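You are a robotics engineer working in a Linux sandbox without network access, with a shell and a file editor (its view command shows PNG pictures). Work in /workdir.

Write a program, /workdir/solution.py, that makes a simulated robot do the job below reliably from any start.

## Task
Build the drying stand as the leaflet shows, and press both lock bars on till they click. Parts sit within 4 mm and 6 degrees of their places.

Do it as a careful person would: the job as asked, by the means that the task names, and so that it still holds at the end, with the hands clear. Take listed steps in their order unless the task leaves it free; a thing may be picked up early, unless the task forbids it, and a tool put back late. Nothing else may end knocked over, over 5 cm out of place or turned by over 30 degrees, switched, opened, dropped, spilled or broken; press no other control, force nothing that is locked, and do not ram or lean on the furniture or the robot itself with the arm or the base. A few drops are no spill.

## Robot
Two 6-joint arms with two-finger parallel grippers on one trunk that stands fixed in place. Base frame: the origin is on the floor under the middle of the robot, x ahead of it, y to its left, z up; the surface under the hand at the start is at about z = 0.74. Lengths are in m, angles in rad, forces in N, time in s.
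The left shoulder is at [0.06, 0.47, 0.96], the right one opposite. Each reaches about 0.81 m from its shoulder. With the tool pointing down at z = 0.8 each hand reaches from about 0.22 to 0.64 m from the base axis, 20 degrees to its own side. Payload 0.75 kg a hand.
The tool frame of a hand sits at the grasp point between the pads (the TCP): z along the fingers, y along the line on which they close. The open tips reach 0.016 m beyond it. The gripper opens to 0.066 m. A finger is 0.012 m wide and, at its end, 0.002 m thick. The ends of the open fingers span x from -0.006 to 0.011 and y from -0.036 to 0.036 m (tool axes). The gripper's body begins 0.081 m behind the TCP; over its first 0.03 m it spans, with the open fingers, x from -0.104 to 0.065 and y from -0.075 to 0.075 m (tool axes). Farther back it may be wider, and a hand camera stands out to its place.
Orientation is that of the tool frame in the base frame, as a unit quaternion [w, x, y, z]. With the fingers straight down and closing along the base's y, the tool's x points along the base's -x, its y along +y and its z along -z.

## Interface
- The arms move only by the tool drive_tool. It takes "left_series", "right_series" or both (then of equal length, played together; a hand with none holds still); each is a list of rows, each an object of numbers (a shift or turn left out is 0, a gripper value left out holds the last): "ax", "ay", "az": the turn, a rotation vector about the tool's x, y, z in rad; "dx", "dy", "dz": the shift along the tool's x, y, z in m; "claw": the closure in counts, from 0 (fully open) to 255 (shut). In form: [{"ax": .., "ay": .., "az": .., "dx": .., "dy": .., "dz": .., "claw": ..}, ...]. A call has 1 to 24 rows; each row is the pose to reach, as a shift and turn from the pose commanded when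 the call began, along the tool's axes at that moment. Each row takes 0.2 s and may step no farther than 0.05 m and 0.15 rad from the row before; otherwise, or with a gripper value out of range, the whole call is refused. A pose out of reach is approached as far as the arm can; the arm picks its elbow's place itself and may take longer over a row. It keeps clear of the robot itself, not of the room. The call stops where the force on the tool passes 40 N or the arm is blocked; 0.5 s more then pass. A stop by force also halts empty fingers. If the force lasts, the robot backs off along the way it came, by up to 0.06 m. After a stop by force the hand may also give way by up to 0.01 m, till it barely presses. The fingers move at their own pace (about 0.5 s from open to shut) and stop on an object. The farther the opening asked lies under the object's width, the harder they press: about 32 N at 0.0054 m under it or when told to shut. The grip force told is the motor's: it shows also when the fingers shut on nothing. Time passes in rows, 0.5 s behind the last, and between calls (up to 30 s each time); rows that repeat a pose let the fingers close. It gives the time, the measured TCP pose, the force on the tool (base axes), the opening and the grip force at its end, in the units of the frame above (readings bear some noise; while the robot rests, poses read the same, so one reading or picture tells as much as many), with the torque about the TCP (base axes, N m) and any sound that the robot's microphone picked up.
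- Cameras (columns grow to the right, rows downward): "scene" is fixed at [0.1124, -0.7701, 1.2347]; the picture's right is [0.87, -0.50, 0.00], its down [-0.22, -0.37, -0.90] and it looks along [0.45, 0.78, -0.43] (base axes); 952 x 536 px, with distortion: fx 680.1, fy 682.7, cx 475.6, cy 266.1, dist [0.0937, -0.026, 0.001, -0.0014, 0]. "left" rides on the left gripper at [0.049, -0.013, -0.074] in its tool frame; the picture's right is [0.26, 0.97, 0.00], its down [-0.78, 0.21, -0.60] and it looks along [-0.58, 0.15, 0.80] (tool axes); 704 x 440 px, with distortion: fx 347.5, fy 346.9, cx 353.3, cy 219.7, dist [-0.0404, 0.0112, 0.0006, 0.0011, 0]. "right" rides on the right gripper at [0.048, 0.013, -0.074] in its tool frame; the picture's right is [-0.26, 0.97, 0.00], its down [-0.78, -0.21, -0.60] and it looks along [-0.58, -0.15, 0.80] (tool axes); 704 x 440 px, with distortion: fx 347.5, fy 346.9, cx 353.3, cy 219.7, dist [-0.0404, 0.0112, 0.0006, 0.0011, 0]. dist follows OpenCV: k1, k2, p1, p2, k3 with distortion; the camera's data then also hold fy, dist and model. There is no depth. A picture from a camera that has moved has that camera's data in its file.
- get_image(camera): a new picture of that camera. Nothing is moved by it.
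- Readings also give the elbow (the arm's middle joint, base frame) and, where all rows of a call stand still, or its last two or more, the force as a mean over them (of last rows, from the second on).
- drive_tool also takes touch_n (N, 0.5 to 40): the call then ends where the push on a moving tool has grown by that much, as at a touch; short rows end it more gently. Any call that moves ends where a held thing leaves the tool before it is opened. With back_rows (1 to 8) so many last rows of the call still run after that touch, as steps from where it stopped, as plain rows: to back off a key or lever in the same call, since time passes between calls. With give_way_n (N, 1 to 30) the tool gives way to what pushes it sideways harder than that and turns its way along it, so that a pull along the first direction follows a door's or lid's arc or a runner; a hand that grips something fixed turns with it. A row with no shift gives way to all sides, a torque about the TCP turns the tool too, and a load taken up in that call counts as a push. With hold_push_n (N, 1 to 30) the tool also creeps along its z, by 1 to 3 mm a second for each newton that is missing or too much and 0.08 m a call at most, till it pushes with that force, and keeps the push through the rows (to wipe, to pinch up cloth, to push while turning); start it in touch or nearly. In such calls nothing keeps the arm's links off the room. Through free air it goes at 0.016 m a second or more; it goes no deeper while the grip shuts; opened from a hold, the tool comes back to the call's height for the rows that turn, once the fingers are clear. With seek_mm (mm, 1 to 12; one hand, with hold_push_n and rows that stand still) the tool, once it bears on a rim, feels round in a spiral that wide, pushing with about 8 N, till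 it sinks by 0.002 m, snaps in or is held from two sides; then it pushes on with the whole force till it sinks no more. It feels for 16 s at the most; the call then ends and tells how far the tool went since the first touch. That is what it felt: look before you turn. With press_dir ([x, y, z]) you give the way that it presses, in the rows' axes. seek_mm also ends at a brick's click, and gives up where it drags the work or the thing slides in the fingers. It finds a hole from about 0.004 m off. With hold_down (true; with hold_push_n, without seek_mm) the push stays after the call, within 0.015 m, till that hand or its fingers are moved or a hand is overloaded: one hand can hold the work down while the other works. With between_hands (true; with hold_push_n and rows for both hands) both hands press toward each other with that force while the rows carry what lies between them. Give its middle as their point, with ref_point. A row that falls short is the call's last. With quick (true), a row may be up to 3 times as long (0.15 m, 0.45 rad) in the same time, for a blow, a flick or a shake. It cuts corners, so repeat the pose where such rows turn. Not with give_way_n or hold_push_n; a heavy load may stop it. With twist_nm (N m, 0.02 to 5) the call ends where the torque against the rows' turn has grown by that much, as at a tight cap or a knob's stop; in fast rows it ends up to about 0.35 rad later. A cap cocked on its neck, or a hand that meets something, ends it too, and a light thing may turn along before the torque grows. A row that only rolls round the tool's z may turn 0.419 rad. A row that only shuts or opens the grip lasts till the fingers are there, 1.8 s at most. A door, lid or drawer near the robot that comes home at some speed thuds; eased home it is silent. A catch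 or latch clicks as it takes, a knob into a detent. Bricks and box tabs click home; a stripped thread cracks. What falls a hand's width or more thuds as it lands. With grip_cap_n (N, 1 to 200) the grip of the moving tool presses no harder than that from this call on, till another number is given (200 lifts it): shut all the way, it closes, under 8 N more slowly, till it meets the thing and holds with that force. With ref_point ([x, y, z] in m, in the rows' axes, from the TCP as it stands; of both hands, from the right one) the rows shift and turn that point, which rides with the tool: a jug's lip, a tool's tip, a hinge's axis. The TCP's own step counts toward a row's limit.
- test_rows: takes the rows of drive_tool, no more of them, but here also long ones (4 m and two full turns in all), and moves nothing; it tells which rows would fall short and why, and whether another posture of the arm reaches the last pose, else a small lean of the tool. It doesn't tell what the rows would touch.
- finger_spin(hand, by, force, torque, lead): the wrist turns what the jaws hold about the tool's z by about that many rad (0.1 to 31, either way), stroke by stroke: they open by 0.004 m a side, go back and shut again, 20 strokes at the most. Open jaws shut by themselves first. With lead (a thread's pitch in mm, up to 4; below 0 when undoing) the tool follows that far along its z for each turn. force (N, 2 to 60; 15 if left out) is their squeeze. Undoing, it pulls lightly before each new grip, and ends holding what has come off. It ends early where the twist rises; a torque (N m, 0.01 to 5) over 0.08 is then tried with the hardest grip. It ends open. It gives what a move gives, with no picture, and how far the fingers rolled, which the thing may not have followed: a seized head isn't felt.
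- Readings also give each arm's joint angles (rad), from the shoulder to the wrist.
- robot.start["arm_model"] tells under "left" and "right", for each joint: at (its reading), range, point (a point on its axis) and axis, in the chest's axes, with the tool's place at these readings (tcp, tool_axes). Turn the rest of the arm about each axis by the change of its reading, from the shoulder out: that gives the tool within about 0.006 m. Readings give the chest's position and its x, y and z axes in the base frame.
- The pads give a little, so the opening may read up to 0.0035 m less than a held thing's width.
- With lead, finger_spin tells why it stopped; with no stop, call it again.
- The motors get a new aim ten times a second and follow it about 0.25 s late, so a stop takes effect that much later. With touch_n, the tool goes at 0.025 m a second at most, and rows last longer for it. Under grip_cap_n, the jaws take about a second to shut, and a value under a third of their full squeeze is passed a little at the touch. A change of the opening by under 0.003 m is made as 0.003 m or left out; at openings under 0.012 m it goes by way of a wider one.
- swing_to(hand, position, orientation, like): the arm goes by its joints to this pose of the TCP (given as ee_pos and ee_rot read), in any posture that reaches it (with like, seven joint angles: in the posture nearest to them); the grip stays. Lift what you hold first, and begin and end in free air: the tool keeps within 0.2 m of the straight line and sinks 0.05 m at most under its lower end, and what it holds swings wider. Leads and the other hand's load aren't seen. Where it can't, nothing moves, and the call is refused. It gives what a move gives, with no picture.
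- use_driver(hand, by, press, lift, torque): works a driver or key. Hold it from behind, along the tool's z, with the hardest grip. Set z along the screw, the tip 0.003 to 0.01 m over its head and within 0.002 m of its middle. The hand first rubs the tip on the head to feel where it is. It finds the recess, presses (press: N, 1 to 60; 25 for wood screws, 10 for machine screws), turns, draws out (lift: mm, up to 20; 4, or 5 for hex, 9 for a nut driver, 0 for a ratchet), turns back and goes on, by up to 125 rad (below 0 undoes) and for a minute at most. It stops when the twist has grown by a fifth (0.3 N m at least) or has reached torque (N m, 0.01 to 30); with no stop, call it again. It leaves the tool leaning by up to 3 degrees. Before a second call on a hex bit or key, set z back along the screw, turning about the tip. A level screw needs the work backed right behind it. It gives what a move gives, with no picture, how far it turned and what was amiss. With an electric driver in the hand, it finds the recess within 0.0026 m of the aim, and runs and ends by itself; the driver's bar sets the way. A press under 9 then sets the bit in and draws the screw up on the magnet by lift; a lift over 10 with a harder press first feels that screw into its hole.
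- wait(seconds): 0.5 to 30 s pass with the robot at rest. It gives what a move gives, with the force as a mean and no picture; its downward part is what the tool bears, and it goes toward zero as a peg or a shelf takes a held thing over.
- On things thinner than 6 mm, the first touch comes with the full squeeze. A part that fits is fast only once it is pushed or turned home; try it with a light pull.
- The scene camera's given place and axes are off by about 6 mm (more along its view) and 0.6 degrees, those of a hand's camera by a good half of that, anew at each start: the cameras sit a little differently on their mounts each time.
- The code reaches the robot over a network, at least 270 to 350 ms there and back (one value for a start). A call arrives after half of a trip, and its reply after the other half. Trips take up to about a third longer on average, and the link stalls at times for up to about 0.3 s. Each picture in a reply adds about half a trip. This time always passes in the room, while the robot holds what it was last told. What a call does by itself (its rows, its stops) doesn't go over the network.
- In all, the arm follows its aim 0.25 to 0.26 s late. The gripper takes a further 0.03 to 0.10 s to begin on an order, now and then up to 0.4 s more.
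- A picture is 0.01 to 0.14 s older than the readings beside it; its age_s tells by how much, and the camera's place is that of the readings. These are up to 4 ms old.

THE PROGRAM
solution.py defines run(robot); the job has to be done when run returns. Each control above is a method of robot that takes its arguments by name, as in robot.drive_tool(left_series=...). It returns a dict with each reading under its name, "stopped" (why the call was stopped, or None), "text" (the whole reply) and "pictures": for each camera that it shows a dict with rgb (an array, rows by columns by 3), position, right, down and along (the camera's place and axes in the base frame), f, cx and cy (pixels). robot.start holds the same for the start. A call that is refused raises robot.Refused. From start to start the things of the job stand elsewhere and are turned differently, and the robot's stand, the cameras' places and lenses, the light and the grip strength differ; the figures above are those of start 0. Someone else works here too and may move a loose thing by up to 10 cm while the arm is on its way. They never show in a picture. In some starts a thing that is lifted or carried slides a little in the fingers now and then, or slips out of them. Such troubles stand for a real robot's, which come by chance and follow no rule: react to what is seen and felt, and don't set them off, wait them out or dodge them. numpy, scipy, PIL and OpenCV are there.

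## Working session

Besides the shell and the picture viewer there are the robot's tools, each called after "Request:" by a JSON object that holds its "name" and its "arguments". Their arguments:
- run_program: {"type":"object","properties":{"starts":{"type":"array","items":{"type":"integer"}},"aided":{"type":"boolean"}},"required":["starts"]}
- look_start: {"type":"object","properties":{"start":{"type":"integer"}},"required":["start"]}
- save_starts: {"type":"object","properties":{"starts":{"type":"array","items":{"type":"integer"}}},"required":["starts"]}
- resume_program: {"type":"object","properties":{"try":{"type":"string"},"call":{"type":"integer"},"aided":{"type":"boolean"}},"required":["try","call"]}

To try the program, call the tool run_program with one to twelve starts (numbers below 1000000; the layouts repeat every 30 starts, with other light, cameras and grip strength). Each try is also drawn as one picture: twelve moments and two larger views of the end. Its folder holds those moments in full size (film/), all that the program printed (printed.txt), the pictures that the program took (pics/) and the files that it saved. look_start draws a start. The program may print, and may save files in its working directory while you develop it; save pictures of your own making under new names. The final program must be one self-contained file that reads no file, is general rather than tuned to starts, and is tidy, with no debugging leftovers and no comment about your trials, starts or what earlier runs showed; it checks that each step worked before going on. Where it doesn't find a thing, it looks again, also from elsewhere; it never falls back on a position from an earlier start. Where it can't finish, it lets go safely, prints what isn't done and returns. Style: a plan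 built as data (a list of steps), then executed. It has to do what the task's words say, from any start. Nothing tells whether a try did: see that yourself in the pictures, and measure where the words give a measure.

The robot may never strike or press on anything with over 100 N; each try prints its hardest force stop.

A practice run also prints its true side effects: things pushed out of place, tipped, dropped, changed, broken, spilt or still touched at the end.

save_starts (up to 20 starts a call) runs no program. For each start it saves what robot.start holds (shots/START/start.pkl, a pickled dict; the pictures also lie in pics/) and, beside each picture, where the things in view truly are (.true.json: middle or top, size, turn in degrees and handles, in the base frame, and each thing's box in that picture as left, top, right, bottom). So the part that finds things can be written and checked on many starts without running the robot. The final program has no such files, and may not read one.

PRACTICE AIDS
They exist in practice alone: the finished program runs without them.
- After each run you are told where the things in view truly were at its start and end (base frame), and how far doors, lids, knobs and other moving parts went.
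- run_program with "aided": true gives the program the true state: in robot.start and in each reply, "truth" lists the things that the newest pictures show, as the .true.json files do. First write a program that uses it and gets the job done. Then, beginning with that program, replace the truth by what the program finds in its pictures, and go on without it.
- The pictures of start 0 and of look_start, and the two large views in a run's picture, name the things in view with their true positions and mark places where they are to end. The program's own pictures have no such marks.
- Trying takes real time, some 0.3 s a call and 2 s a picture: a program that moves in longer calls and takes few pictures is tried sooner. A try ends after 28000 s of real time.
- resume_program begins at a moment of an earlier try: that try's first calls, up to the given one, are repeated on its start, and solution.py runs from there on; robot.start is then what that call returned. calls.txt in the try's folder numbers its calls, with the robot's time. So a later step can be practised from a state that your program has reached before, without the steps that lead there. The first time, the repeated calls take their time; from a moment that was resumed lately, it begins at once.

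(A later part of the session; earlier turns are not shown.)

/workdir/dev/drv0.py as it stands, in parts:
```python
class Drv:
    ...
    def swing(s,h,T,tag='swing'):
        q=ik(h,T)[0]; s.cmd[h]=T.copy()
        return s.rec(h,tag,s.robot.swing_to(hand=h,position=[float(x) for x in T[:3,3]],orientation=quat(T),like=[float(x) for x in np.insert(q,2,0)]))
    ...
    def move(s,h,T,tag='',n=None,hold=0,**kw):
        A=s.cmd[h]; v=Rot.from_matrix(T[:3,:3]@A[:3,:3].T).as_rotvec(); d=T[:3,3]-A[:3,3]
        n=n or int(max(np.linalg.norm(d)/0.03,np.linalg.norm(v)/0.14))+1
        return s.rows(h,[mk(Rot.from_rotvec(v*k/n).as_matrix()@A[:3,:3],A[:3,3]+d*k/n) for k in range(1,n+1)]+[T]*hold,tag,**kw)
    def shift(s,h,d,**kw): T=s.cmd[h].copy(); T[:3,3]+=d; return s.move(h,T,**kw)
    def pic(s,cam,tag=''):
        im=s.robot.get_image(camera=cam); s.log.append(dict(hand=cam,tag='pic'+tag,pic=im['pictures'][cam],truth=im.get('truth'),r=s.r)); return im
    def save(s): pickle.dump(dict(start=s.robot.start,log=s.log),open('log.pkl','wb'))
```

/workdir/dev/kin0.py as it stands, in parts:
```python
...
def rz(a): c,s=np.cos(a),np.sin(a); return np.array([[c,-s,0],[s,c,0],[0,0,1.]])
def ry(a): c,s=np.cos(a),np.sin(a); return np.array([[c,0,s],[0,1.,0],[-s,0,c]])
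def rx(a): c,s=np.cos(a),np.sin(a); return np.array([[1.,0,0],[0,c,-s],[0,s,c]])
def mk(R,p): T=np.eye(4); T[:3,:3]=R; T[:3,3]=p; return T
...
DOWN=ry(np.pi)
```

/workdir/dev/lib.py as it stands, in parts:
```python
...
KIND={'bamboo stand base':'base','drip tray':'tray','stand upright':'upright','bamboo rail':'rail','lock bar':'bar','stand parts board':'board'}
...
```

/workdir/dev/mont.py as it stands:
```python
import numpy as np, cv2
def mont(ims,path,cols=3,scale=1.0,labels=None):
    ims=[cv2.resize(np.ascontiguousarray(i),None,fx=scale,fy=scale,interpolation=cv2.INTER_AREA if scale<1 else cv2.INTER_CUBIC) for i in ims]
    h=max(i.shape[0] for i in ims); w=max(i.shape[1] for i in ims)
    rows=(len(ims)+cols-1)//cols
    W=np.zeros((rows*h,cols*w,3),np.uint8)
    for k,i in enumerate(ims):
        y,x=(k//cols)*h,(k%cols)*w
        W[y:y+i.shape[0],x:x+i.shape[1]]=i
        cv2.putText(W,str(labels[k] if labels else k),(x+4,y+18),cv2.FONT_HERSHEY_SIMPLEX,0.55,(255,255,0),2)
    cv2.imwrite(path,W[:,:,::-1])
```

```bash
cd /workdir/dev && cat src/c_filter.py src/d_vision.py lib.py
```

```text
# --------------------------------------------------------------------------
# The filter: a tree of frames with uncertain poses
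# --------------------------------------------------------------------------

class Belief:
    """Mean and covariance of all frames' deviations from their nominal poses."""

    def __init__(self):
        self.mean = np.zeros(0)
        self.cov = np.zeros((0, 0))

    def extend(self, covariance):
        count = len(covariance)
        block = slice(len(self.mean), len(self.mean) + count)
        self.mean = np.pad(self.mean, (0, count))
        self.cov = np.pad(self.cov, (0, count))
        self.cov[block, block] = covariance
        return block

    def substitute(self, block, rows):
        """Makes a block's errors the given linear function of all errors."""
        change = np.eye(len(self.mean))
        change[block] = rows
        self.cov = change @ self.cov @ change.T

    def measure(self, rows, misses, variances):
        gain = self.cov @ rows.T @ np.linalg.inv(rows @ self.cov @ rows.T + np.diag(variances))
        self.mean = self.mean + gain @ misses
        self.cov = self.cov - gain @ rows @ self.cov
        self.cov = (self.cov + self.cov.T) / 2


class Frame:
    """A frame in its parent (or the world): nominal pose times an estimated twist."""

    def __init__(self, belief, nominal, covariance=np.zeros((0, 0)), parent=None, shape=None):
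        self.belief = belief
        self.nominal = nominal
        self.parent = parent
        self.shape = shape
        self.block = belief.extend(covariance)
        self.basis = np.eye(6, len(covariance))

    @property
    def local(self):
        return self.nominal @ from_twist(self.basis @ self.belief.mean[self.block])

    @property
    def pose(self):
        return self.parent.pose @ self.local if self.parent else self.local

    def jacobian(self):
        """The frame's twist about the world's origin for each entry of the belief."""
        rows = self.parent.jacobian() if self.parent else np.zeros((6, len(self.belief.mean)))
        rows[:, self.block] += adjoint(self.pose) @ self.basis
        return rows

    def rows(self, other=None):
        """The same along its own axes, against another frame."""
        return adjoint(invert(self.pose)) @ (self.jacobian() - (other.jacobian() if other else 0))

    def doubt(self, other=None):
        rows = self.rows(other)
        return rows @ self.belief.cov @ rows.T

    def attach(self, parent):
        """Rides with another parent from now on."""
        pose = self.pose
        self.belief.substitute(self.block, self.rows(parent))
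        self.parent = parent
        self.put(pose)

    def put(self, pose, covariance=None):
        """Sets the pose; with a covariance, all that was known of it is forgotten."""
        self.nominal = invert(self.parent.pose) @ pose if self.parent else pose
        self.belief.mean[self.block] = 0
        if covariance is not None:
            self.belief.substitute(self.block, 0)
            self.loosen(covariance)

    def loosen(self, covariance):
        self.belief.cov[self.block, self.block] += covariance


# --------------------------------------------------------------------------
# Pictures, and matching outlines to them
# --------------------------------------------------------------------------

COLOUR_AXES = np.array([[0.4, 0.4, 0.2], [1.2, -1.2, 0.0], [0.5, 0.5, -1.0]], np.float32)
BOARD_TINT = np.array([0.86, 1.0, 1.11])


class Picture:
    """A picture with its lens, its camera's frame and how well each pixel fits each colour."""

    def __init__(self, data, camera, grey=None):
        self.camera = camera
        self.focal = np.array([data["f"], data.get("fy", data["f"])])
        self.centre = np.array([data["cx"], data["cy"]])
        self.dist = np.array(data.get("dist", np.zeros(5)), float)
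        self.rgb = cv2.GaussianBlur(np.asarray(data["rgb"], np.float32), (0, 0), 0.7)
        self.size = np.array(self.rgb.shape[1::-1])
        self.classify(80 * BOARD_TINT if grey is None else grey)

    def classify(self, grey):
        """Colour maps, balanced by the colour that the board has in this picture."""
        self.grey = grey
        balanced = self.rgb * (80 * BOARD_TINT / grey).astype(np.float32)
        red, green, blue = cv2.split(balanced)
        high, low = np.maximum(np.maximum(red, green), blue), np.minimum(np.minimum(red, green), blue)
        teal = step(((green - red) / (green + 15) - np.interp(green, [90, 170], [0.27, 0.14]).astype(np.float32)) / 0.025)
        warmth = (red - blue) / (high + 15)
        self.colours = {
            "teal": teal,
            "wood": step((warmth - 0.22) / 0.04) * step(((red - green) / (red + 15) - 0.06) / 0.02),
            "white": step((low - 105) / 8) * step((0.14 - (high - low) / (high + 1)) / 0.02),
            "grey": step((-0.06 - warmth) / 0.025) * (1 - teal) * step((high - 45) / 5) * step((140 - high) / 8),
            "dark": step((52 - high) / 5) * step((16 - high + low) / 3),
        }

    def project(self, points, pose=None):
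        """Pixels of world points, and their depths."""
        seen = apply(invert(self.camera.pose if pose is None else pose), points)
        depth = seen[..., 2]
        x, y = np.moveaxis(seen[..., :2] / np.maximum(depth, 1e-3)[..., None], -1, 0)
        k1, k2, p1, p2, k3 = self.dist
        square = np.minimum(x * x + y * y, 2.0)
        radial = 1 + square * (k1 + square * (k2 + square * k3))
        bent = np.stack([x * radial + 2 * p1 * x * y + p2 * (square + 2 * x * x),
                         y * radial + p1 * (square + 2 * y * y) + 2 * p2 * x * y], -1)
        return bent * self.focal + self.centre, depth

    def slopes(self, points):
        """Pixels of world points, and how they change as the points shift."""
        pixels, depth = self.project(points[:, None] + np.r_[np.zeros((1, 3)), np.eye(3) * 1e-5])
        return pixels[:, 0], (pixels[:, 1:] - pixels[:, :1]).transpose(0, 2, 1) / 1e-5, depth[:, 0]

    def holds(self, pixels, border=4):
        return ((pixels > border) & (pixels < self.size - 1 - border)).all(-1)


def sample(image, pixels):
    """Interpolated values at a two-dimensional array of pixels; zero outside."""
    return cv2.remap(image, np.clip(pixels, -9, 9999).astype(np.float32), None, cv2.INTER_LINEAR)


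def hidden(points, eye, things):
    """Which points have a solid between them and the eye."""
    blocked = np.zeros(len(points), bool)
    for thing in things:
        shape = thing.shape
        if not len(shape.planes):
            continue
        into = invert(thing.pose)
        starts, end = apply(into, points), apply(into, eye)
        middle = shape.vertices.mean(0)
        reach = np.linalg.norm(shape.vertices - middle, axis=1).max() + shape.margin
        near = np.linalg.norm(np.cross(unit(starts - end), middle - end), axis=1) < reach
        near &= ~blocked
        margin = np.where(np.linalg.norm(starts[near] - end, axis=1) > 0, shape.margin, 0)[:, None, None] - 0.3 * MM
        normals, offsets = shape.planes[..., :3], shape.planes[..., 3]
        first = np.einsum("ni,skj->nsk", starts[near], normals[..., :0]) if False else np.tensordot(starts[near], normals, (1, 2)) + offsets - margin
        rate = normals @ end + offsets - margin - first
        share = -first / np.where(np.abs(rate) < 1e-9, 1e-9, rate)
        enter = np.where(rate <= -1e-9, share, 0).max(-1)
        leave = np.where(rate > -1e-9, share, 1).min(-1)
        blocked[near] = (np.maximum(enter, 0) < np.minimum(leave, 1)).any(-1)
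    return blocked


class Sighting:
    """The edges of one thing that one picture should show."""

    def __init__(self, picture, thing, solids, border=4, spacing=4.0):
        self.picture, self.thing = picture, thing
        pose, eye = thing.pose, picture.camera.pose[:3, 3]
        point, tangent, within, beyond, shade, ends, rank = thing.shape.outline(apply(invert(pose), eye))
        pixels, slopes, depth = picture.slopes(apply(pose, point))
        slopes = slopes @ pose[:3, :3]
        run = np.einsum("nij,nj->ni", slopes, tangent)
        across = np.einsum("ni,nij->nj", unit(run[:, ::-1] * [1, -1]), slopes)
        width_in, width_out = np.abs(dot(across, within)), np.abs(dot(across, beyond))
        keep = (depth > 10 * MM) & picture.holds(pixels, border)
        keep &= rank * spacing < np.linalg.norm(run, axis=1) * SAMPLE_STEP
        keep &= np.maximum(width_in, width_out) > 3.0
        own = Frame(Belief(), pose, shape=thing.shape)
        if thing.shape.margin:
            others = [solid for solid in solids if solid is not thing]
        else:
            others = [solid for solid in solids if solid is not thing] + [own]
        keep[keep] = ~hidden(apply(pose, point[keep]), eye, others)
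        # A face seen edge-on merges with its neighbour's edge.
        sliver = np.where(beyond.any(1), np.minimum(width_in, width_out), np.inf) <= 3.0
        swap = (sliver & (width_out > width_in))[:, None]
        self.points, self.tangents = point[keep], tangent[keep]
        self.within = np.where(swap, beyond, within)[keep]
        self.ends = (ends | sliver)[keep]
        self.brighter = np.where(sliver, 0, shade @ pose[2, :3])[keep]
        self.trust = np.where(sliver, 1 / (1 + 0.3 * np.minimum(width_in, width_out) ** 2), 1)[keep]
        self.support = 0.0

    def __len__(self):
        return len(self.points)

    def lay_out(self):
        """Pixels, outward normals and pixel motion for a twist in the thing's axes."""
        pose = self.thing.pose
        pixels, slopes, _ = self.picture.slopes(apply(pose, self.points))
        slopes = slopes @ pose[:3, :3]
        normals = unit(np.einsum("nij,nj->ni", slopes, self.tangents)[:, ::-1] * [1, -1])
        normals *= -np.sign(np.einsum("ni,nij,nj->n", normals, slopes, self.within))[:, None]
        return pixels, normals, np.concatenate([slopes, np.cross(self.points[:, None], slopes)], -1)

    def match(self, width):
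        """Looks across each edge sample, about a width of pixels far, for the edge.
        Gives the information matrix and vector for the thing's twist."""
        pixels, normals, motion = self.lay_out()
        reach = int(np.ceil(2.5 * width)) + 3
        offsets = np.arange(-reach, reach + 1.0)
        line = pixels[:, None] + offsets[None, :, None] * normals[:, None]
        side = (normals[:, ::-1] * [1.3, -1.3])[:, None]
        rgb = sum(sample(self.picture.rgb, line + k * side) for k in (-1, 0, 1)) / 3
        colour = sample(self.picture.colours[self.thing.shape.colour], line)
        change = (rgb[:, 2:] - rgb[:, :-2]) @ COLOUR_AXES.T
        strength = np.linalg.norm(change, axis=-1)
        before, middle, after = strength[:, :-2], strength[:, 1:-1], strength[:, 2:]
        peak = (middle >= before) & (middle > after) & self.picture.holds(line[:, 2:-2], 2)
        place = offsets[2:-2] + np.clip(0.5 * (after - before) / (2 * middle - before - after + 1e-6), -0.5, 0.5)
        contrast = middle / (rgb[:, 2:-2].mean(-1) + 30)
        inside, outside = colour[:, :-4], colour[:, 4:]
        darkens = change[:, 1:-1, 0] * self.brighter[:, None] < 0.25 * middle
        fits = np.where(self.ends[:, None], (0.15 + 0.85 * inside) * (1 - 0.7 * outside),
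                        (0.15 + 0.85 * np.maximum(inside, outside)) * np.where(darkens, 1, 0.1))
        quality = peak * fits * contrast ** 3 / (contrast ** 3 + 0.1 ** 3)
        score = quality * np.exp(-0.5 * (place / width) ** 2)
        rows = np.arange(len(self))
        best = (score * np.sqrt(contrast)).argmax(1)
        miss, score = place[rows, best], score[rows, best]
        found = score / (score + 0.12)
        self.support = found.mean()
        self.found, self.miss = found, miss
        weight = found * self.trust * np.minimum(contrast[rows, best] / 0.2, 1) / max(width, 1.2) ** 2
        # The last column lets a bright or dark outline swell as a whole.
        slope = np.c_[np.einsum("ni,nij->nj", normals, motion), np.where(self.ends, 1, np.sign(self.brighter.round(1)))]
        matrix, vector = slope.T @ (slope * weight[:, None]), slope.T @ (weight * miss)
        swell = matrix[:6, 6] / (matrix[6, 6] + 1 / 0.35 ** 2)
        matrix, vector = matrix[:6, :6] - np.outer(swell, matrix[6, :6]), vector[:6] - swell * vector[6]
        # Errors that all samples share do not average out.
        damping = 1 / (1 + weight.sum() / 60)
        return matrix * damping, vector * damping


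def search(belief, sightings, rows, rng):
    """Moves the belief's mean, along what the given rows leave open, to where
    the colours within and beyond the outlines agree best with the pictures."""
    covariance = rows @ belief.cov @ rows.T + 1e-12 * np.eye(len(rows))
    modes = belief.cov @ rows.T @ np.linalg.inv(np.linalg.cholesky(covariance)).T
    layers = []
    for sighting in sightings:
        pixels, normals, motion = (array[sighting.ends] for array in sighting.lay_out())
        if len(pixels):
            pick = slice(None, None, 1 + len(pixels) // 90)
            moves = motion[pick] @ sighting.thing.rows(sighting.picture.camera) @ modes
            layers.append((sighting.picture.colours[sighting.thing.shape.colour], pixels[pick], normals[pick], moves))
    if not layers:
        return modes
    moves = np.concatenate([np.einsum("ni,nij->nj", layer[2], layer[3]) for layer in layers])
    best, scatter = np.zeros(len(rows)), np.eye(len(rows)) * 1.5
    for count in [1500] + [400] * 9:
        width = np.sqrt(dot(moves @ scatter, moves).mean())
        if width < 1.5:
            break
        tries = rng.multivariate_normal(best, scatter, count)
        tries[0] = best
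        score = -0.5 * dot(tries, tries)
        for colour, pixels, normals, motion in layers:
            moved = pixels + np.tensordot(tries, motion, (1, 2))
            for gap in (2.0, np.clip(0.5 * width, 3.0, 9.0)):
                within, beyond = sample(colour, moved - gap * normals), sample(colour, moved + gap * normals)
                score += 0.5 * (within * (1.2 - beyond) - 0.2 * beyond).sum(1)
        elite = tries[np.argsort(-score)[:25]]
        best, scatter = elite[:6].mean(0), np.cov(elite.T) * 1.2 + 1e-9 * np.eye(len(rows))
    belief.mean = belief.mean + modes @ best
    return modes


def refine(belief, prior, sightings, widths):
    """Iterated Kalman update from a prior (mean, covariance) by the edges."""
    mean, covariance = prior
    posterior = covariance
    for width in widths:
        matrix, vector = np.zeros_like(covariance), np.zeros_like(mean)
        for sighting in sightings:
            part, pull = sighting.match(width)
            rows = sighting.thing.rows(sighting.picture.camera)
            matrix += rows.T @ part @ rows
            vector += rows.T @ pull
        posterior = np.linalg.solve(np.eye(len(mean)) + covariance @ matrix, covariance)
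        belief.mean = mean + posterior @ (vector + matrix @ (belief.mean - mean))
    belief.cov = (posterior + posterior.T) / 2


import glob, os, sys, pickle, json, time
os.environ.setdefault('OPENBLAS_NUM_THREADS','1')
for _f in sorted(glob.glob(os.path.dirname(os.path.abspath(__file__))+'/src/[a-x]_*.py')): exec(compile(open(_f).read(),_f,'exec'))
from mont import mont
np.set_printoptions(suppress=True,linewidth=200,precision=4)
def camT(p):
    u,s,vt=np.linalg.svd(np.array([p['right'],p['down'],p['along']]).T); T=shift(*p['position']); T[:3,:3]=u@vt; return T
KIND={'bamboo stand base':'base','drip tray':'tray','stand upright':'upright','bamboo rail':'rail','lock bar':'bar','stand parts board':'board'}
def true_poses(th):
    out={}
    for t in th:
        k=KIND.get(t['name'])
        if not k: continue
        T=shift(*t['centre'])@turn('z',t['yaw']*DEG)
        if k=='upright': T=shift(*t['centre'])@turn('y',np.pi/2)@shift(z=-0.0815)
        elif k=='board': T=shift(*t['centre'][:2],0.746)
        elif k!='rail': T=T@shift(z=-t['size'][2]/2)
        out[(k,tuple(t['centre']))]=(k,T)
    return list(out.values())
def drawS(pic,S,scale=1):
    im=cv2.resize(np.clip(pic.rgb,0,255).astype(np.uint8),None,fx=scale,fy=scale,interpolation=cv2.INTER_CUBIC)
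    for s in S:
        if s.picture is not pic or not len(s): continue
        u,n,_=s.lay_out(); f=getattr(s,'found',np.zeros(len(u)))
        for a,b in zip((u+0.5)*scale-0.5,f):
            if abs(a).max()<5000: cv2.circle(im,(int(a[0]*8),int(a[1]*8)),7,(255,0,255) if b>0.5 else (255,255,0),-1,cv2.LINE_AA,3)
    return im
```

```bash
cd /workdir/dev && cat kin0.py drv0.py f1.py c3.py fg.py mont.py
```

```text
import numpy as np, pickle, time, os, sys
from scipy.spatial.transform import Rotation as Rot
SIGN={'left':-1.0,'right':1.0}
SH={'left':np.array([0.06,0.47,0.96]),'right':np.array([0.06,-0.47,0.96])}
L1=np.hypot(0.3,0.05955); A1=np.arctan2(0.05955,0.3); L2=0.3; L3=0.1997
LO=np.array([-3.05,-1.81,0.035,-3.05,-1.83,-2.96]); HI=np.array([3.05,1.22,3.1,3.05,2.19,2.96])
def rz(a): c,s=np.cos(a),np.sin(a); return np.array([[c,-s,0],[s,c,0],[0,0,1.]])
def ry(a): c,s=np.cos(a),np.sin(a); return np.array([[c,0,s],[0,1.,0],[-s,0,c]])
def rx(a): c,s=np.cos(a),np.sin(a); return np.array([[1.,0,0],[0,c,-s],[0,s,c]])
def mk(R,p): T=np.eye(4); T[:3,:3]=R; T[:3,3]=p; return T
def fk(h,q):
    s=SIGN[h]; R=rz(s*q[0]); e=SH[h]+R@ry(q[1]+A1)[:,2]*L1
    R=R@ry(q[1]+q[2]); w=e+R[:,2]*L2
    R=R@rz(s*q[3])@ry(q[4])@rz(s*q[5])
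    return mk(R,w+R[:,2]*L3)
def wrap(a): return (a+np.pi)%(2*np.pi)-np.pi
def ik(h,T):
    s=SIGN[h]; w=T[:3,3]-T[:3,2]*L3-SH[h]; d=np.linalg.norm(w)
    if d>0.597: return []
    az=np.arctan2(w[1],w[0]); el=np.arctan2(np.hypot(w[0],w[1]),w[2])
    a=np.arccos((L1*L1+d*d-L2*L2)/(2*L1*d)); b=np.arccos((L2*L2+d*d-L1*L1)/(2*L2*d))
    q1=el-a-A1; q2=el+b-q1
    M=(rz(az)@ry(q1+q2)).T@T[:3,:3]
    p=np.arccos(np.clip(M[2,2],-1,1)); r1=np.arctan2(M[1,2],M[0,2]); r2=np.arctan2(M[2,1],-M[2,0])
    out=[]
    for q in (np.array([s*az,q1,q2,s*r1,p,s*r2]),np.array([s*az,q1,q2,s*wrap(r1+np.pi),-p,s*wrap(r2+np.pi)])):
        if np.all(q>LO) and np.all(q<HI): out.append(q)
    return out
def T_of(r, hand):
    q = r[hand+'_ee_rot']; return mk(Rot.from_quat([q[1],q[2],q[3],q[0]]).as_matrix(), r[hand+'_ee_pos'])
def q_of(r,h): return np.delete(np.array(r[h+'_joint angles']),2)
def quat(T): q=Rot.from_matrix(T[:3,:3]).as_quat(); return [float(q[3]),float(q[0]),float(q[1]),float(q[2])]
DOWN=ry(np.pi)
class Drv:
    def __init__(s,robot): s.robot=robot; s.cmd={}; s.log=[]; s.r=robot.start
    def rec(s,h,tag,r): 
        s.r=r; s.log.append(dict(hand=h,tag=tag,cmd=s.cmd[h].copy(),r={k:v for k,v in r.items() if k not in('truth',)})); return r
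    def swing(s,h,T,tag='swing'):
        q=ik(h,T)[0]; s.cmd[h]=T.copy()
        return s.rec(h,tag,s.robot.swing_to(hand=h,position=[float(x) for x in T[:3,3]],orientation=quat(T),like=[float(x) for x in np.insert(q,2,0)]))
    def rows(s,h,Ts,tag='',claw=None,**kw):
        rows=[]
        for T in Ts:
            D=np.linalg.inv(s.cmd[h])@T; v=Rot.from_matrix(D[:3,:3]).as_rotvec()
            rows.append(dict(zip(('dx','dy','dz','ax','ay','az'),map(float,np.r_[D[:3,3],v]))))
            if claw is not None: rows[-1]['claw']=claw
        r=s.robot.drive_tool(**{h+'_series':rows},**kw); s.cmd[h]=Ts[-1].copy()
        if r['stopped']: print('STOP',r['stopped'])
        return s.rec(h,tag,r)
    def move(s,h,T,tag='',n=None,hold=0,**kw):
        A=s.cmd[h]; v=Rot.from_matrix(T[:3,:3]@A[:3,:3].T).as_rotvec(); d=T[:3,3]-A[:3,3]
        n=n or int(max(np.linalg.norm(d)/0.03,np.linalg.norm(v)/0.14))+1
        return s.rows(h,[mk(Rot.from_rotvec(v*k/n).as_matrix()@A[:3,:3],A[:3,3]+d*k/n) for k in range(1,n+1)]+[T]*hold,tag,**kw)
    def shift(s,h,d,**kw): T=s.cmd[h].copy(); T[:3,3]+=d; return s.move(h,T,**kw)
    def pic(s,cam,tag=''):
        im=s.robot.get_image(camera=cam); s.log.append(dict(hand=cam,tag='pic'+tag,pic=im['pictures'][cam],truth=im.get('truth'),r=s.r)); return im
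    def save(s): pickle.dump(dict(start=s.robot.start,log=s.log),open('log.pkl','wb'))
from kin0 import *
np.set_printoptions(suppress=True,linewidth=200,precision=4)
def frames(h,q):
    s=SIGN[h]; R=rz(s*q[0]); a0=np.array([0,0,s]); a1=R[:,1]; e=SH[h]+R@ry(q[1]+A1)[:,2]*L1
    R=R@ry(q[1]+q[2]); w=e+R[:,2]*L2; a3=s*R[:,2]
    R=R@rz(s*q[3]); a4=R[:,1]; R=R@ry(q[4]); a5=s*R[:,2]; R=R@rz(s*q[5]); t=w+R[:,2]*L3
    return np.array([SH[h],SH[h],e,w,w,w]),np.array([a0,a1,a1,a3,a4,a5]),mk(R,t)
def jac(h,q):
    P,A,T=frames(h,q); return np.vstack([np.cross(A,T[:3,3]-P).T,A.T])
def grav(h,q):
    P,A,T=frames(h,q); t=T[:3,3]
    ms=[(0.8,0.35*P[1]+0.65*P[2],1),(0.75,0.35*P[2]+0.65*P[3],2),(0.7,0.6*P[3]+0.4*t,5)]
    g=np.zeros(6)
    for m,c,k in ms: g[:k+1]+=(np.cross(c-P,[0,0,-9.81*m])*A).sum(1)[:k+1]
    return g
if __name__=='__main__':
  for s in (0,2,4,7):
    d=pickle.load(open(f'data/cal{s}.pkl','rb'))
    for h in ('right','left'):
        L=[l for l in d['log'] if l['hand']==h]
        Q=np.array([l['q'] for l in L]); E=np.array([q_of(l['r2'],h) for l in L])-Q; E0=np.array([q_of(l['r'],h) for l in L])-Q
        tau=np.array([jac(h,l['q']).T@np.r_[l['r2'][h+'_mean force'],l['r2'][h+'_wrist_torque']] for l in L]); G=np.array([grav(h,q) for q in Q])
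        D=np.diff(Q,axis=0)
        print(s,h,'creep',np.abs(E-E0).mean(0))
        for j in range(6):
            ok=np.abs(D[:,j])>0.06; S=np.sign(D[ok,j]); g=G[1:][ok,j]
            A=np.c_[np.ones(ok.sum()),g,S,S*abs(g)]; 
            if j in(1,2): A[:,0]=0
            c=np.linalg.lstsq(A,E[1:][ok,j],rcond=1e-6)[0]
            B=np.c_[E[:,j],G[:,j],np.ones(len(E))]; k=np.linalg.lstsq(B,tau[:,j],rcond=1e-6)[0]
            if s<4: print('   j',j,'const,g,s,s|g|',c,'rms %.4f'%np.std(A@c-E[1:][ok,j]),' tau~E,G,1',k,'rms %.3f'%np.std(B@k-tau[:,j]),'g %.2f'%abs(g).mean())
from lib import *
import f1, kin0
def data(s,h):
    d=pickle.load(open(f'data/cal{s}.pkl','rb')); out,pp=pickle.load(open(f'data/fine{s}.pkl','rb'))
    R=[];pq=None
    E=camT(dict(position=[0.0483,0.013*kin0.SIGN[h],-0.0738],right=[-0.2564*kin0.SIGN[h],0.9666,0],along=[-0.5762,-0.153*kin0.SIGN[h],0.8028],down=np.cross([-0.5762,-0.153*kin0.SIGN[h],0.8028],[-0.2564*kin0.SIGN[h],0.9666,0])))
    for l,(T,C) in zip(d['log'],out):
        if l['hand']!=h: continue
        q=kin0.q_of(l['r2'],h); Tr=camT(l['pic'])@invert(E); Tt=T@invert(E)
        e=to_twist(invert(Tr)@Tt); A=adjoint(E); C=A@C@A.T
        J=np.kron(np.eye(2),Tr[:3,:3].T)@f1.jac(h,q); g=f1.grav(h,q)
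        sg=np.sign(q-pq) if pq is not None else np.zeros(6); pq=q
        R.append(dict(e=e,C=C,J=J,g=g,q=q,sg=sg,T=Tr,E=E))
    return R
def fit(R,names,show=False):
    bas={'off':lambda r:r['J']*0.03,'mount':lambda r:adjoint(r['E'])@np.diag([.004]*3+[.008]*3),'tool':lambda r:np.diag([.004]*3+[.04]*3),
     'root':lambda r:adjoint(invert(r['T'])@shift(0.4,0,0.9))@np.diag([.02]*3+[.03]*3),
     'roott':lambda r:adjoint(invert(r['T']))[:,:3]*0.02,
     'flex':lambda r:r['J']*r['g']*np.array([0,.003,.003,.03,.03,0]),'lash':lambda r:r['J']*r['sg']*0.005,'glash':lambda r:r['J']*np.tanh(r['g']/0.03)*0.005,
     'gain':lambda r:r['J']*r['q']*0.02,'sin':lambda r:np.c_[r['J']*np.sin(r['q']),r['J']*np.cos(r['q'])]*0.01,'sin2':lambda r:np.c_[r['J']*np.sin(2*r['q']),r['J']*np.cos(2*r['q'])]*0.01,
     'roff':lambda r:np.r_[np.zeros((3,6)),r['J'][3:]]*0.03}
    A=[];b=[];Ws=[]
    for r in R:
        W=np.linalg.inv(np.linalg.cholesky(r['C']+spread(0.3,0.05))); M=np.hstack([bas[n](r) for n in names]); A.append(M); b.append(r['e']); Ws.append(W)
    WA=np.vstack([W@M for W,M in zip(Ws,A)]); Wb=np.concatenate([W@e for W,e in zip(Ws,b)])
    H=WA.T@WA+np.eye(WA.shape[1]); x=np.linalg.solve(H,WA.T@Wb); res=np.array(b)-np.array(A)@x
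    ev=((WA@x-Wb)**2).sum()+x@x+np.linalg.slogdet(H)[1]
    if show:
        i=0
        for n in names: k=bas[n](R[0]).shape[1]; print(' ',n,x[i:i+k].round(1),end=''); i+=k
        print()
    return np.r_[res[:,:3].std(0)*1e3,res[:,3:].std(0)/DEG,ev]
D=[data(s,h) for s in (0,2,4,7) for h in ('left','right')]
if __name__=='__main__':
  for names in (['off','mount'],['off','mount','roott'],['off','mount','root'],['off','mount','roott','tool'],['off','mount','roff'],['off','mount','flex'],['off','mount','roott','flex'],['off','mount','roott','flex','lash'],['off','mount','roott','flex','glash'],['off','mount','roott','flex','gain'],['off','mount','roott','flex','sin'],['off','mount','roott','flex','sin2'],['off','mount','roott','flex','roff']):
    print(names,np.mean([fit(R,names) for R in D],0).round(2))
from v1 import *
np.set_printoptions(suppress=True,linewidth=200,precision=4)
d=pickle.load(open('data/id9.pkl','rb'))
L=[l for l in d['log'] if l['tag'] in('picfinger',)][8:]
def ray(p,u):
    K=np.array([[p['f'],0,p['cx']],[0,p['fy'],p['cy']],[0,0,1]])
    n=cv2.undistortPoints(np.array(u,float).reshape(-1,1,2),K,p['dist']).reshape(-1,2); return np.c_[n,np.ones(len(n))]
def bp(k,side,pts):
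    l=L[k]; E=np.linalg.inv(T_of(l['r'],'right'))@camT(l['pic']); r=ray(l['pic'],(np.array(pts)-[563*(k%3),352*(k//3)])/0.8)@E[:3,:3].T
    y=side*l['r']['right_finger_gap']/2; X=E[:3,3]+r*((y-E[1,3])/r[:,1])[:,None]; print(k,side,(X[:,[0,2]]*1e3).round(1).tolist())
bp(0,-1,[(184,151),(194,172),(153,351),(58,255)])
bp(0,1,[(360,108),(362,133),(466,351),(470,174),(510,168),(545,180),(562,200)])
bp(3,-1,[(221,494),(231,516),(207,703),(120,597)])
bp(6,-1,[(253,838),(261,860),(252,1055),(180,938),(150,948),(120,975),(106,1020),(115,1055)])
bp(2,1,[(1525,188),(1555,187),(1585,215),(1605,265),(1609,305),(1597,351)])
def tri(obs):
    A=[];b=[]
    for k,side,u in obs:
        l=L[k]; E=np.linalg.inv(T_of(l['r'],'right'))@camT(l['pic']); r=(ray(l['pic'],(np.array([u])-[563*(k%3),352*(k//3)])/0.8)@E[:3,:3].T)[0]
        c=E[:3,3].copy(); c[1]=side*c[1]-l['r']['right_finger_gap']/2; r[1]*=side; r/=np.linalg.norm(r); P=np.eye(3)-np.outer(r,r); A.append(P); b.append(P@c)
    print((np.linalg.lstsq(np.vstack(A),np.concatenate(b),rcond=None)[0]*1e3).round(1))
tri([(4,1,(1050,514)),(5,1,(1580,520)),(6,1,(426,878)),(7,1,(940,887)),(3,1,(530,505))])
tri([(5,1,(1662,655)),(6,1,(499,1012)),(7,1,(999,1022))])
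tri([(4,1,(1010,521)),(5,1,(1549,527)),(6,1,(402,883)),(7,1,(926,890)),(3,1,(478,517))])
for s in range(0,30,3):
    st=pickle.load(open(f'../shots/{s}/start.pkl','rb'))
    for h in ('left','right'):
        p=st['pictures'][h]; E=np.linalg.inv(T_of(st,h))@camT(p); print(s,h,E[:3,3],E[:3,2],E[:3,0],p['f'],p['rgb'].shape,p['dist'][:2])
import numpy as np, cv2
def mont(ims,path,cols=3,scale=1.0,labels=None):
    ims=[cv2.resize(np.ascontiguousarray(i),None,fx=scale,fy=scale,interpolation=cv2.INTER_AREA if scale<1 else cv2.INTER_CUBIC) for i in ims]
    h=max(i.shape[0] for i in ims); w=max(i.shape[1] for i in ims)
    rows=(len(ims)+cols-1)//cols
    W=np.zeros((rows*h,cols*w,3),np.uint8)
    for k,i in enumerate(ims):
        y,x=(k//cols)*h,(k%cols)*w
        W[y:y+i.shape[0],x:x+i.shape[1]]=i
        cv2.putText(W,str(labels[k] if labels else k),(x+4,y+18),cv2.FONT_HERSHEY_SIMPLEX,0.55,(255,255,0),2)
    cv2.imwrite(path,W[:,:,::-1])
```

View /workdir/start0/pics/000_scene.png

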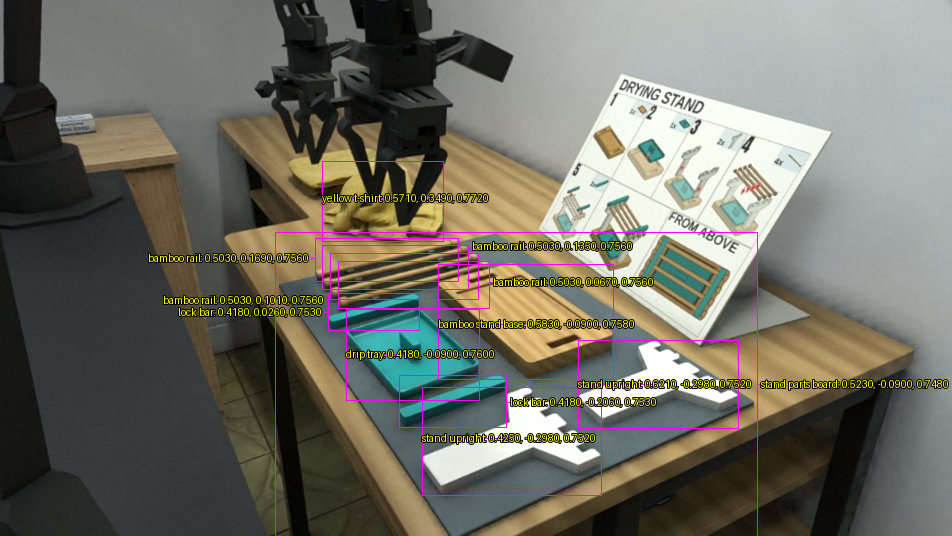

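```bash
cd /workdir/dev && cat > t.py <<'E'
from lib import *
for s in range(30):
    th={}
    for f in glob.glob(f'../shots/{s}/pics/*.true.json')+glob.glob(f'../shots/{s}/*.true.json'):
        j=json.load(open(f)); j=j if isinstance(j,list) else j.get('things',j)
        for t in j: th[(t['name'],tuple(t['centre']))]=t
    g=lambda n:[t for t in th.values() if n in t['name']]
    b=g('parts board')[0]; a=g('stand base')[0]; t=g('tray')[0]
    print(s,'board',b['centre'][:2],'base',a['centre'],round(a['yaw']),'tray',t['centre'][:2],round(t['yaw']),[(x['name'][:8],x['centre']) for x in th.values() if x['name'] not in KIND])
E
python3 t.py; cat ../solution.py | tail -50
```

```text
0 board [0.523, -0.09] base [0.583, -0.09, 0.758] -90 tray [0.418, -0.09] -88 [('yellow t', [0.571, 0.349, 0.772])]
1 board [0.423, -0.04] base [0.593, -0.044, 0.758] -83 tray [0.318, -0.04] -88 [('yellow t', [0.471, 0.399, 0.772])]
2 board [0.423, -0.04] base [0.483, -0.04, 0.758] -90 tray [0.318, -0.04] -88 [('yellow t', [0.471, 0.4, 0.772])]
3 board [0.423, -0.04] base [0.483, -0.04, 0.758] -90 tray [0.345, -0.044] -88 [('yellow t', [0.471, 0.4, 0.772])]
4 board [0.473, 0.06] base [0.533, 0.06, 0.758] -90 tray [0.368, 0.06] -88 [('yellow t', [0.521, 0.499, 0.772]), ('blue mai', [0.509, -0.034, 0.541])]
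5 board [0.473, -0.09] base [0.591, -0.075, 0.758] -10 tray [0.368, -0.09] -88 [('yellow t', [0.521, 0.349, 0.772])]
6 board [0.423, -0.04] base [0.545, -0.039, 0.758] 177 tray [0.318, -0.04] -88 [('yellow t', [0.471, 0.4, 0.772])]
7 board [0.423, -0.14] base [0.483, -0.14, 0.758] -90 tray [0.318, -0.14] -88 [('yellow t', [0.471, 0.3, 0.772])]
8 board [0.423, 0.01] base [0.483, 0.01, 0.758] -90 tray [0.318, 0.01] -88 [('yellow t', [0.471, 0.449, 0.772]), ('drying s', [0.757, 0.056, 0.873])]
9 board [0.423, -0.04] base [0.483, -0.04, 0.758] -90 tray [0.318, -0.04] -88 [('yellow t', [0.471, 0.399, 0.772]), ('drying s', [0.753, 0.051, 0.873])]
10 board [0.523, -0.09] base [0.583, -0.09, 0.758] -90 tray [0.418, -0.09] -88 []
11 board [0.473, 0.06] base [0.533, 0.06, 0.758] -90 tray [0.362, 0.079] 8 [('yellow t', [0.521, 0.499, 0.772])]
12 board [0.523, -0.09] base [0.583, -0.09, 0.758] -90 tray [0.418, -0.09] -88 []
13 board [0.473, 0.06] base [0.598, 0.069, 0.758] -8 tray [0.368, 0.06] -88 [('yellow t', [0.521, 0.499, 0.772])]
14 board [0.426, -0.09] base [0.486, -0.09, 0.758] -90 tray [0.321, -0.089] -88 [('yellow t', [0.471, 0.349, 0.772]), ('drying s', [0.765, -0.149, 0.873])]
15 board [0.423, -0.04] base [0.483, -0.04, 0.758] -90 tray [0.318, -0.04] -88 [('yellow t', [0.471, 0.399, 0.772]), ('drying s', [0.762, -0.031, 0.873])]
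16 board [0.473, -0.09] base [0.533, -0.09, 0.758] -90 tray [0.368, -0.09] -88 []
17 board [0.423, -0.04] base [0.483, -0.04, 0.758] -90 tray [0.318, -0.04] -88 [('yellow t', [0.471, 0.399, 0.772]), ('drying s', [0.766, 0.048, 0.873])]
18 board [0.423, -0.09] base [0.515, -0.089, 0.758] 81 tray [0.318, -0.09] -88 [('yellow t', [0.471, 0.35, 0.772]), ('drying s', [0.756, -0.111, 0.873])]
19 board [0.423, -0.04] base [0.483, -0.04, 0.758] -90 tray [0.318, -0.04] -88 [('yellow t', [0.471, 0.399, 0.772]), ('drying s', [0.74, 0.029, 0.873])]
20 board [0.423, -0.04] base [0.483, -0.04, 0.758] -90 tray [0.318, -0.04] -88 [('yellow t', [0.471, 0.399, 0.772])]
21 board [0.423, -0.04] base [0.483, -0.04, 0.758] -90 tray [0.318, -0.04] -88 [('yellow t', [0.471, 0.399, 0.772]), ('drying s', [0.761, 0.003, 0.873])]
22 board [0.473, -0.04] base [0.533, -0.04, 0.758] -90 tray [0.368, -0.04] -88 [('yellow t', [0.521, 0.4, 0.772])]
23 board [0.423, -0.14] base [0.483, -0.14, 0.758] -90 tray [0.318, -0.14] -88 [('yellow t', [0.471, 0.299, 0.772])]
24 board [0.423, 0.06] base [0.483, 0.06, 0.758] -90 tray [0.318, 0.06] -88 [('yellow t', [0.471, 0.499, 0.772]), ('drying s', [0.75, 0.07, 0.873])]
25 board [0.423, 0.01] base [0.538, 0.02, 0.758] 153 tray [0.318, 0.01] -88 [('yellow t', [0.471, 0.449, 0.772])]
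26 board [0.423, -0.09] base [0.529, -0.085, 0.758] 170 tray [0.318, -0.09] -88 [('yellow t', [0.471, 0.349, 0.772])]
27 board [0.423, -0.09] base [0.483, -0.09, 0.758] -90 tray [0.318, -0.09] -88 [('yellow t', [0.471, 0.349, 0.772])]
28 board [0.423, -0.04] base [0.483, -0.04, 0.758] -90 tray [0.318, -0.04] -88 [('yellow t', [0.471, 0.399, 0.772])]
29 board [0.423, -0.09] base [0.536, -0.07, 0.758] -173 tray [0.318, -0.09] -88 [('yellow t', [0.471, 0.35, 0.772])]
            D=np.linalg.inv(s.cmd[h])@T; v=Rot.from_matrix(D[:3,:3]).as_rotvec()
            rows.append(dict(zip(('dx','dy','dz','ax','ay','az'),map(float,np.r_[D[:3,3],v]))))
            if claw is not None: rows[-1]['claw']=claw
        r=s.robot.drive_tool(**{h+'_series':rows},**kw); s.cmd[h]=Ts[-1].copy()
        if r['stopped']: print('STOP',r['stopped'])
        return s.rec(h,tag,r)
    def move(s,h,T,tag='',n=None,hold=0,**kw):
        A=s.cmd[h]; v=Rot.from_matrix(T[:3,:3]@A[:3,:3].T).as_rotvec(); d=T[:3,3]-A[:3,3]
        n=n or int(max(np.linalg.norm(d)/0.03,np.linalg.norm(v)/0.14))+1
        return s.rows(h,[mk(Rot.from_rotvec(v*k/n).as_matrix()@A[:3,:3],A[:3,3]+d*k/n) for k in range(1,n+1)]+[T]*hold,tag,**kw)
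    def shift(s,h,d,**kw): T=s.cmd[h].copy(); T[:3,3]+=d; return s.move(h,T,**kw)
    def pic(s,cam,tag=''):
        im=s.robot.get_image(camera=cam); s.log.append(dict(hand=cam,tag='pic'+tag,pic=im['pictures'][cam],truth=im.get('truth'),r=s.r)); return im
    def save(s): pickle.dump(dict(start=s.robot.start,log=s.log),open('log.pkl','wb')); print(' '*2500)
def run(robot):
    D=Drv(robot); th=robot.start['truth']; rng=np.random.default_rng(int(robot.start['left_ee_pos'][0]*1e4))
    board=np.array([t for t in th if 'board' in t['name']][0]['centre'])
    try:
        for h in ('left','right'):
            D.swing(h,mk(ry(-0.9)@DOWN,[0.52,-SIGN[h]*0.3,1.08]))
            for c in (0,40,80,120,160,190,215,255):
                r=D.move(h,D.cmd[h],claw=c,hold=2); D.pic(h,'finger'); print(h,c,r[h+'_finger_gap'])
            D.swing(h,mk(DOWN,[0.3,-SIGN[h]*0.45,1.05]))
        for h,T in (('right',mk(DOWN,[0.42,-0.1,0.93])),('right',mk(rz(1.5)@ry(-1.0)@DOWN,[0.42,-0.1,0.95])),('left',mk(DOWN,[0.38,0.25,0.92]))):
            D.swing(h,T)
            for i in range(22):
                sc=rng.choice([0.002,0.005,0.02])
                U=mk(Rot.from_rotvec(rng.normal(size=3)*sc*1.5).as_matrix()@T[:3,:3],T[:3,3]+rng.uniform(-1,1,3)*sc*np.array([1,1,2]))
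                D.move(h,U,'id',n=int(rng.choice([2,3,6])))
                if i%2: D.rec(h,'wait',robot.wait(seconds=0.5))
                if i%8==1: D.rec(h,'wait2',robot.wait(seconds=3))
            if h=='right': D.swing(h,mk(DOWN,[0.3,-0.4,1.0]))
        h='right'
        D.move(h,mk(DOWN,[board[0]-0.115,board[1]-0.155,0.80]),claw=255)
        for i in range(14):
            r=D.move(h,mk(DOWN,[board[0]-0.115,board[1]-0.155,0.775-0.003*i]),'press'); print(D.cmd[h][:3,3],r['right_ee_pos'],r['right_force'])
            if r['right_force'][2]>28: break
        D.shift(h,[0,0,0.06])
        r=D.shift(h,[0,0,-0.06],touch_n=8,tag='touch'); print(r['text'][:300], r['right_ee_pos'],r['right_force'])
        r=D.shift(h,[0,0,0.06]); print(r['right_ee_pos'],r['right_force'])
        D.swing(h,mk(DOWN,[board[0]-0.105,board[1]-0.116,0.82]))
        D.move(h,D.cmd[h],claw=100)
        r=D.shift(h,[0,0,-0.07],touch_n=8,tag='touch'); print(r['right_ee_pos'],r['right_force'])
        r=D.move(h,D.cmd[h],claw=255,hold=3); print(r['right_finger_gap'],r['right_finger_force'])
        D.shift(h,[0,0,0.1]); D.pic('right','bar')
        D.swing(h,mk(rz(np.pi/2)@ry(-1.3)@DOWN,[0.36,-0.03,1.0]))
        for p in ([0.36,0.06,1.07],[0.36,0.03,1.09],[0.34,0.02,1.03]):
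            D.swing('left',mk(rz(-np.pi/2)@ry(-0.85)@DOWN,p)); D.move('left',D.cmd['left'],claw=0,hold=2); D.pic('left','bar')
        D.pic('scene','bar')
    finally: D.save()
```

```bash
cd /workdir/dev && cat kin0.py drv0.py > ../solution.py && cat >> ../solution.py <<'E'
def run(robot):
    D=Drv(robot); th=robot.start['truth']
    board=np.array([t for t in th if 'board' in t['name']][0]['centre'])
    try:
        h='right'
        D.swing('left',mk(DOWN,[0.3,0.3,1.05]))
        p=np.array([board[0]+0.06,board[1]-0.1,0.83])
        D.swing(h,mk(rz(np.pi/2)@DOWN,p)); D.move(h,D.cmd[h],claw=255,hold=2)
        D.pic(h)
        r=D.shift(h,[0,0,-0.058],n=8); print(r['right_ee_pos'],r['right_force']); D.pic(h)
        r=D.move(h,mk(rz(np.pi/2)@rx(-0.0)@ry(-0.25)@DOWN,D.cmd[h][:3,3]+[0.11,0.03,0]),n=16); print(r['right_ee_pos'],r['right_force']); D.pic(h)
        D.shift(h,[0,0,0.1])
        D.swing(h,mk(DOWN,[board[0]-0.105,board[1]-0.116,0.82]))
        D.move(h,D.cmd[h],claw=100)
        r=D.shift(h,[0,0,-0.048]); print(r['right_ee_pos'],r['right_force'])
        r=D.move(h,D.cmd[h],claw=255,hold=3); print(r['right_finger_gap'],r['right_finger_force'])
        D.shift(h,[0,0,0.15])
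        D.move(h,mk(rz(0.8)@DOWN,[0.36,-0.15,0.95]))
        D.move(h,mk(rz(0.9)@ry(-1.2)@DOWN,[0.42,-0.05,1.0]))
        D.move(h,mk(rz(1.4)@ry(-1.6)@DOWN,[0.42,0.0,1.0]))
        for p in ([0.42,0.07,1.05],[0.42,0.05,1.07],[0.40,0.06,1.03]):
            D.swing('left',mk(rz(-np.pi/2)@ry(-0.85)@DOWN,p)); D.move('left',D.cmd['left'],claw=0,hold=2); D.pic('left','bar')
        D.pic('scene','bar')
    finally: D.save()
E
```

```text
(no output)
```

Request:
{"name": "run_program", "arguments": {"starts": [7,23], "aided": true}}

```text
start 7: the program ran to its end; ended at 41 s after 27 calls; force stops 1, the hardest at 47 N; side effects: dr lock2 is still touched; picture: runs/006_start7/film.png
truly, at the start (base frame, m): bamboo stand base middle [0.483, -0.14, 0.758], turned -90.0 degrees; drip tray middle [0.318, -0.14, 0.76], turned -88.0 degrees; stand upright middle [0.326, -0.348, 0.752], turned 2.0 degrees; stand upright middle [0.522, -0.348, 0.752], turned 2.0 degrees; bamboo rail middle [0.403, 0.119, 0.756], turned 0.0 degrees; bamboo rail middle [0.403, 0.085, 0.756], turned 0.0 degrees; bamboo rail middle [0.403, 0.051, 0.756], turned 0.0 degrees; bamboo rail middle [0.403, 0.017, 0.756], turned 0.0 degrees; lock bar middle [0.318, -0.024, 0.753], turned -90.0 degrees; lock bar middle [0.318, -0.256, 0.753], turned -90.0 degrees; stand parts board middle [0.423, -0.14, 0.748], turned -90.0 degrees; yellow t-shirt middle [0.471, 0.3, 0.772], its own corners (two of the hem, then the upper outer ends) [[0.392, 0.295, 0.741], [0.464, 0.304, 0.741], [0.52, 0.201, 0.741], [0.416, 0.376, 0.741]], the middle of its top edge [0.555, 0.277, 0.745], 20% lying open
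truly, at the end (base frame, m): bamboo stand base middle [0.48, -0.137, 0.758], turned -92.0 degrees; drip tray middle [0.318, -0.14, 0.76], turned -88.0 degrees; stand upright middle [0.326, -0.348, 0.752], turned 2.0 degrees; stand upright middle [0.522, -0.348, 0.752], turned 2.0 degrees; bamboo rail middle [0.403, 0.119, 0.756], turned 0.0 degrees; bamboo rail middle [0.403, 0.085, 0.756], turned 0.0 degrees; bamboo rail middle [0.403, 0.051, 0.756], turned 0.0 degrees; bamboo rail middle [0.403, 0.017, 0.756], turned 0.0 degrees; lock bar middle [0.318, -0.024, 0.753], turned -90.0 degrees; lock bar middle [0.418, -0.054, 0.982], turned -41.0 degrees; stand parts board middle [0.423, -0.14, 0.748], turned -90.0 degrees; yellow t-shirt middle [0.471, 0.3, 0.772], its own corners (two of the hem, then the upper outer ends) [[0.392, 0.295, 0.741], [0.464, 0.304, 0.741], [0.52, 0.201, 0.741], [0.416, 0.376, 0.741]], the middle of its top edge [0.555, 0.277, 0.745], 20% lying open; drying stand leaflet middle [0.753, -0.179, 0.873], turned -91.0 degrees
[0.4824, -0.2416, 0.7789] [-2.6, -2.6, 19.5]
STOP stopped in row 3 (right hand): the force on the tool passed its limit at 47 N (the readings are from after the stop); the commanded pose is now the measured one
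[0.4826, -0.2414, 0.7791] [5.0, 3.0, 5.4]
[0.3185, -0.2551, 0.7719] [1.7, 1.0, 3.5]
0.0149 33.0

start 23: the program ran to its end; ended at 39 s after 27 calls; force stops 1, the hardest at 43 N; side effects: dr lock2 is still touched; picture: runs/006_start23/film.png
truly, at the start (base frame, m): bamboo stand base middle [0.483, -0.14, 0.758], turned -90.0 degrees; drip tray middle [0.318, -0.14, 0.76], turned -88.0 degrees; stand upright middle [0.325, -0.348, 0.752], turned 2.0 degrees; stand upright middle [0.521, -0.348, 0.752], turned 2.0 degrees; bamboo rail middle [0.403, 0.119, 0.756], turned 0.0 degrees; bamboo rail middle [0.403, 0.085, 0.756], turned 0.0 degrees; bamboo rail middle [0.403, 0.051, 0.756], turned 0.0 degrees; bamboo rail middle [0.403, 0.017, 0.756], turned 0.0 degrees; lock bar middle [0.318, -0.024, 0.753], turned -90.0 degrees; lock bar middle [0.318, -0.256, 0.753], turned -90.0 degrees; stand parts board middle [0.423, -0.14, 0.748], turned -90.0 degrees; yellow t-shirt middle [0.471, 0.299, 0.772], its own corners (two of the hem, then the upper outer ends) [[0.392, 0.295, 0.741], [0.464, 0.303, 0.741], [0.52, 0.201, 0.741], [0.416, 0.376, 0.741]], the middle of its top edge [0.555, 0.277, 0.745], 20% lying open
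truly, at the end (base frame, m): bamboo stand base middle [0.481, -0.141, 0.758], turned -90.0 degrees; drip tray middle [0.318, -0.14, 0.76], turned -88.0 degrees; stand upright middle [0.326, -0.348, 0.752], turned 38.0 degrees; stand upright middle [0.522, -0.348, 0.752], turned 33.0 degrees; bamboo rail middle [0.403, 0.119, 0.756], turned 0.0 degrees; bamboo rail middle [0.403, 0.085, 0.756], turned 0.0 degrees; bamboo rail middle [0.403, 0.051, 0.756], turned 0.0 degrees; bamboo rail middle [0.403, 0.017, 0.756], turned 0.0 degrees; lock bar middle [0.318, -0.024, 0.753], turned -90.0 degrees; lock bar middle [0.407, -0.041, 0.973], turned -37.0 degrees; stand parts board middle [0.423, -0.14, 0.748], turned -90.0 degrees; yellow t-shirt middle [0.471, 0.299, 0.772], its own corners (two of the hem, then the upper outer ends) [[0.392, 0.295, 0.741], [0.464, 0.303, 0.741], [0.52, 0.201, 0.741], [0.416, 0.376, 0.741]], the middle of its top edge [0.555, 0.277, 0.745], 20% lying open; drying stand leaflet middle [0.789, -0.124, 0.873], turned -89.0 degrees
truly, parts that move: blue mailer right inner wall turns from 90 (shut) to 0 (open) degrees: 0 at the start, 0 to 0 on the way, 0 at the end
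[0.4818, -0.2391, 0.7803] [-8.2, -5.0, 22.4]
STOP stopped in row 3 (right hand): the force on the tool passed its limit at 43 N (the readings are from after the stop); the commanded pose is now the measured one
[0.484, -0.2386, 0.7812] [8.1, 4.4, 2.7]
[0.3175, -0.2559, 0.7714] [1.9, 1.7, 3.9]
0.0149 32.9
```

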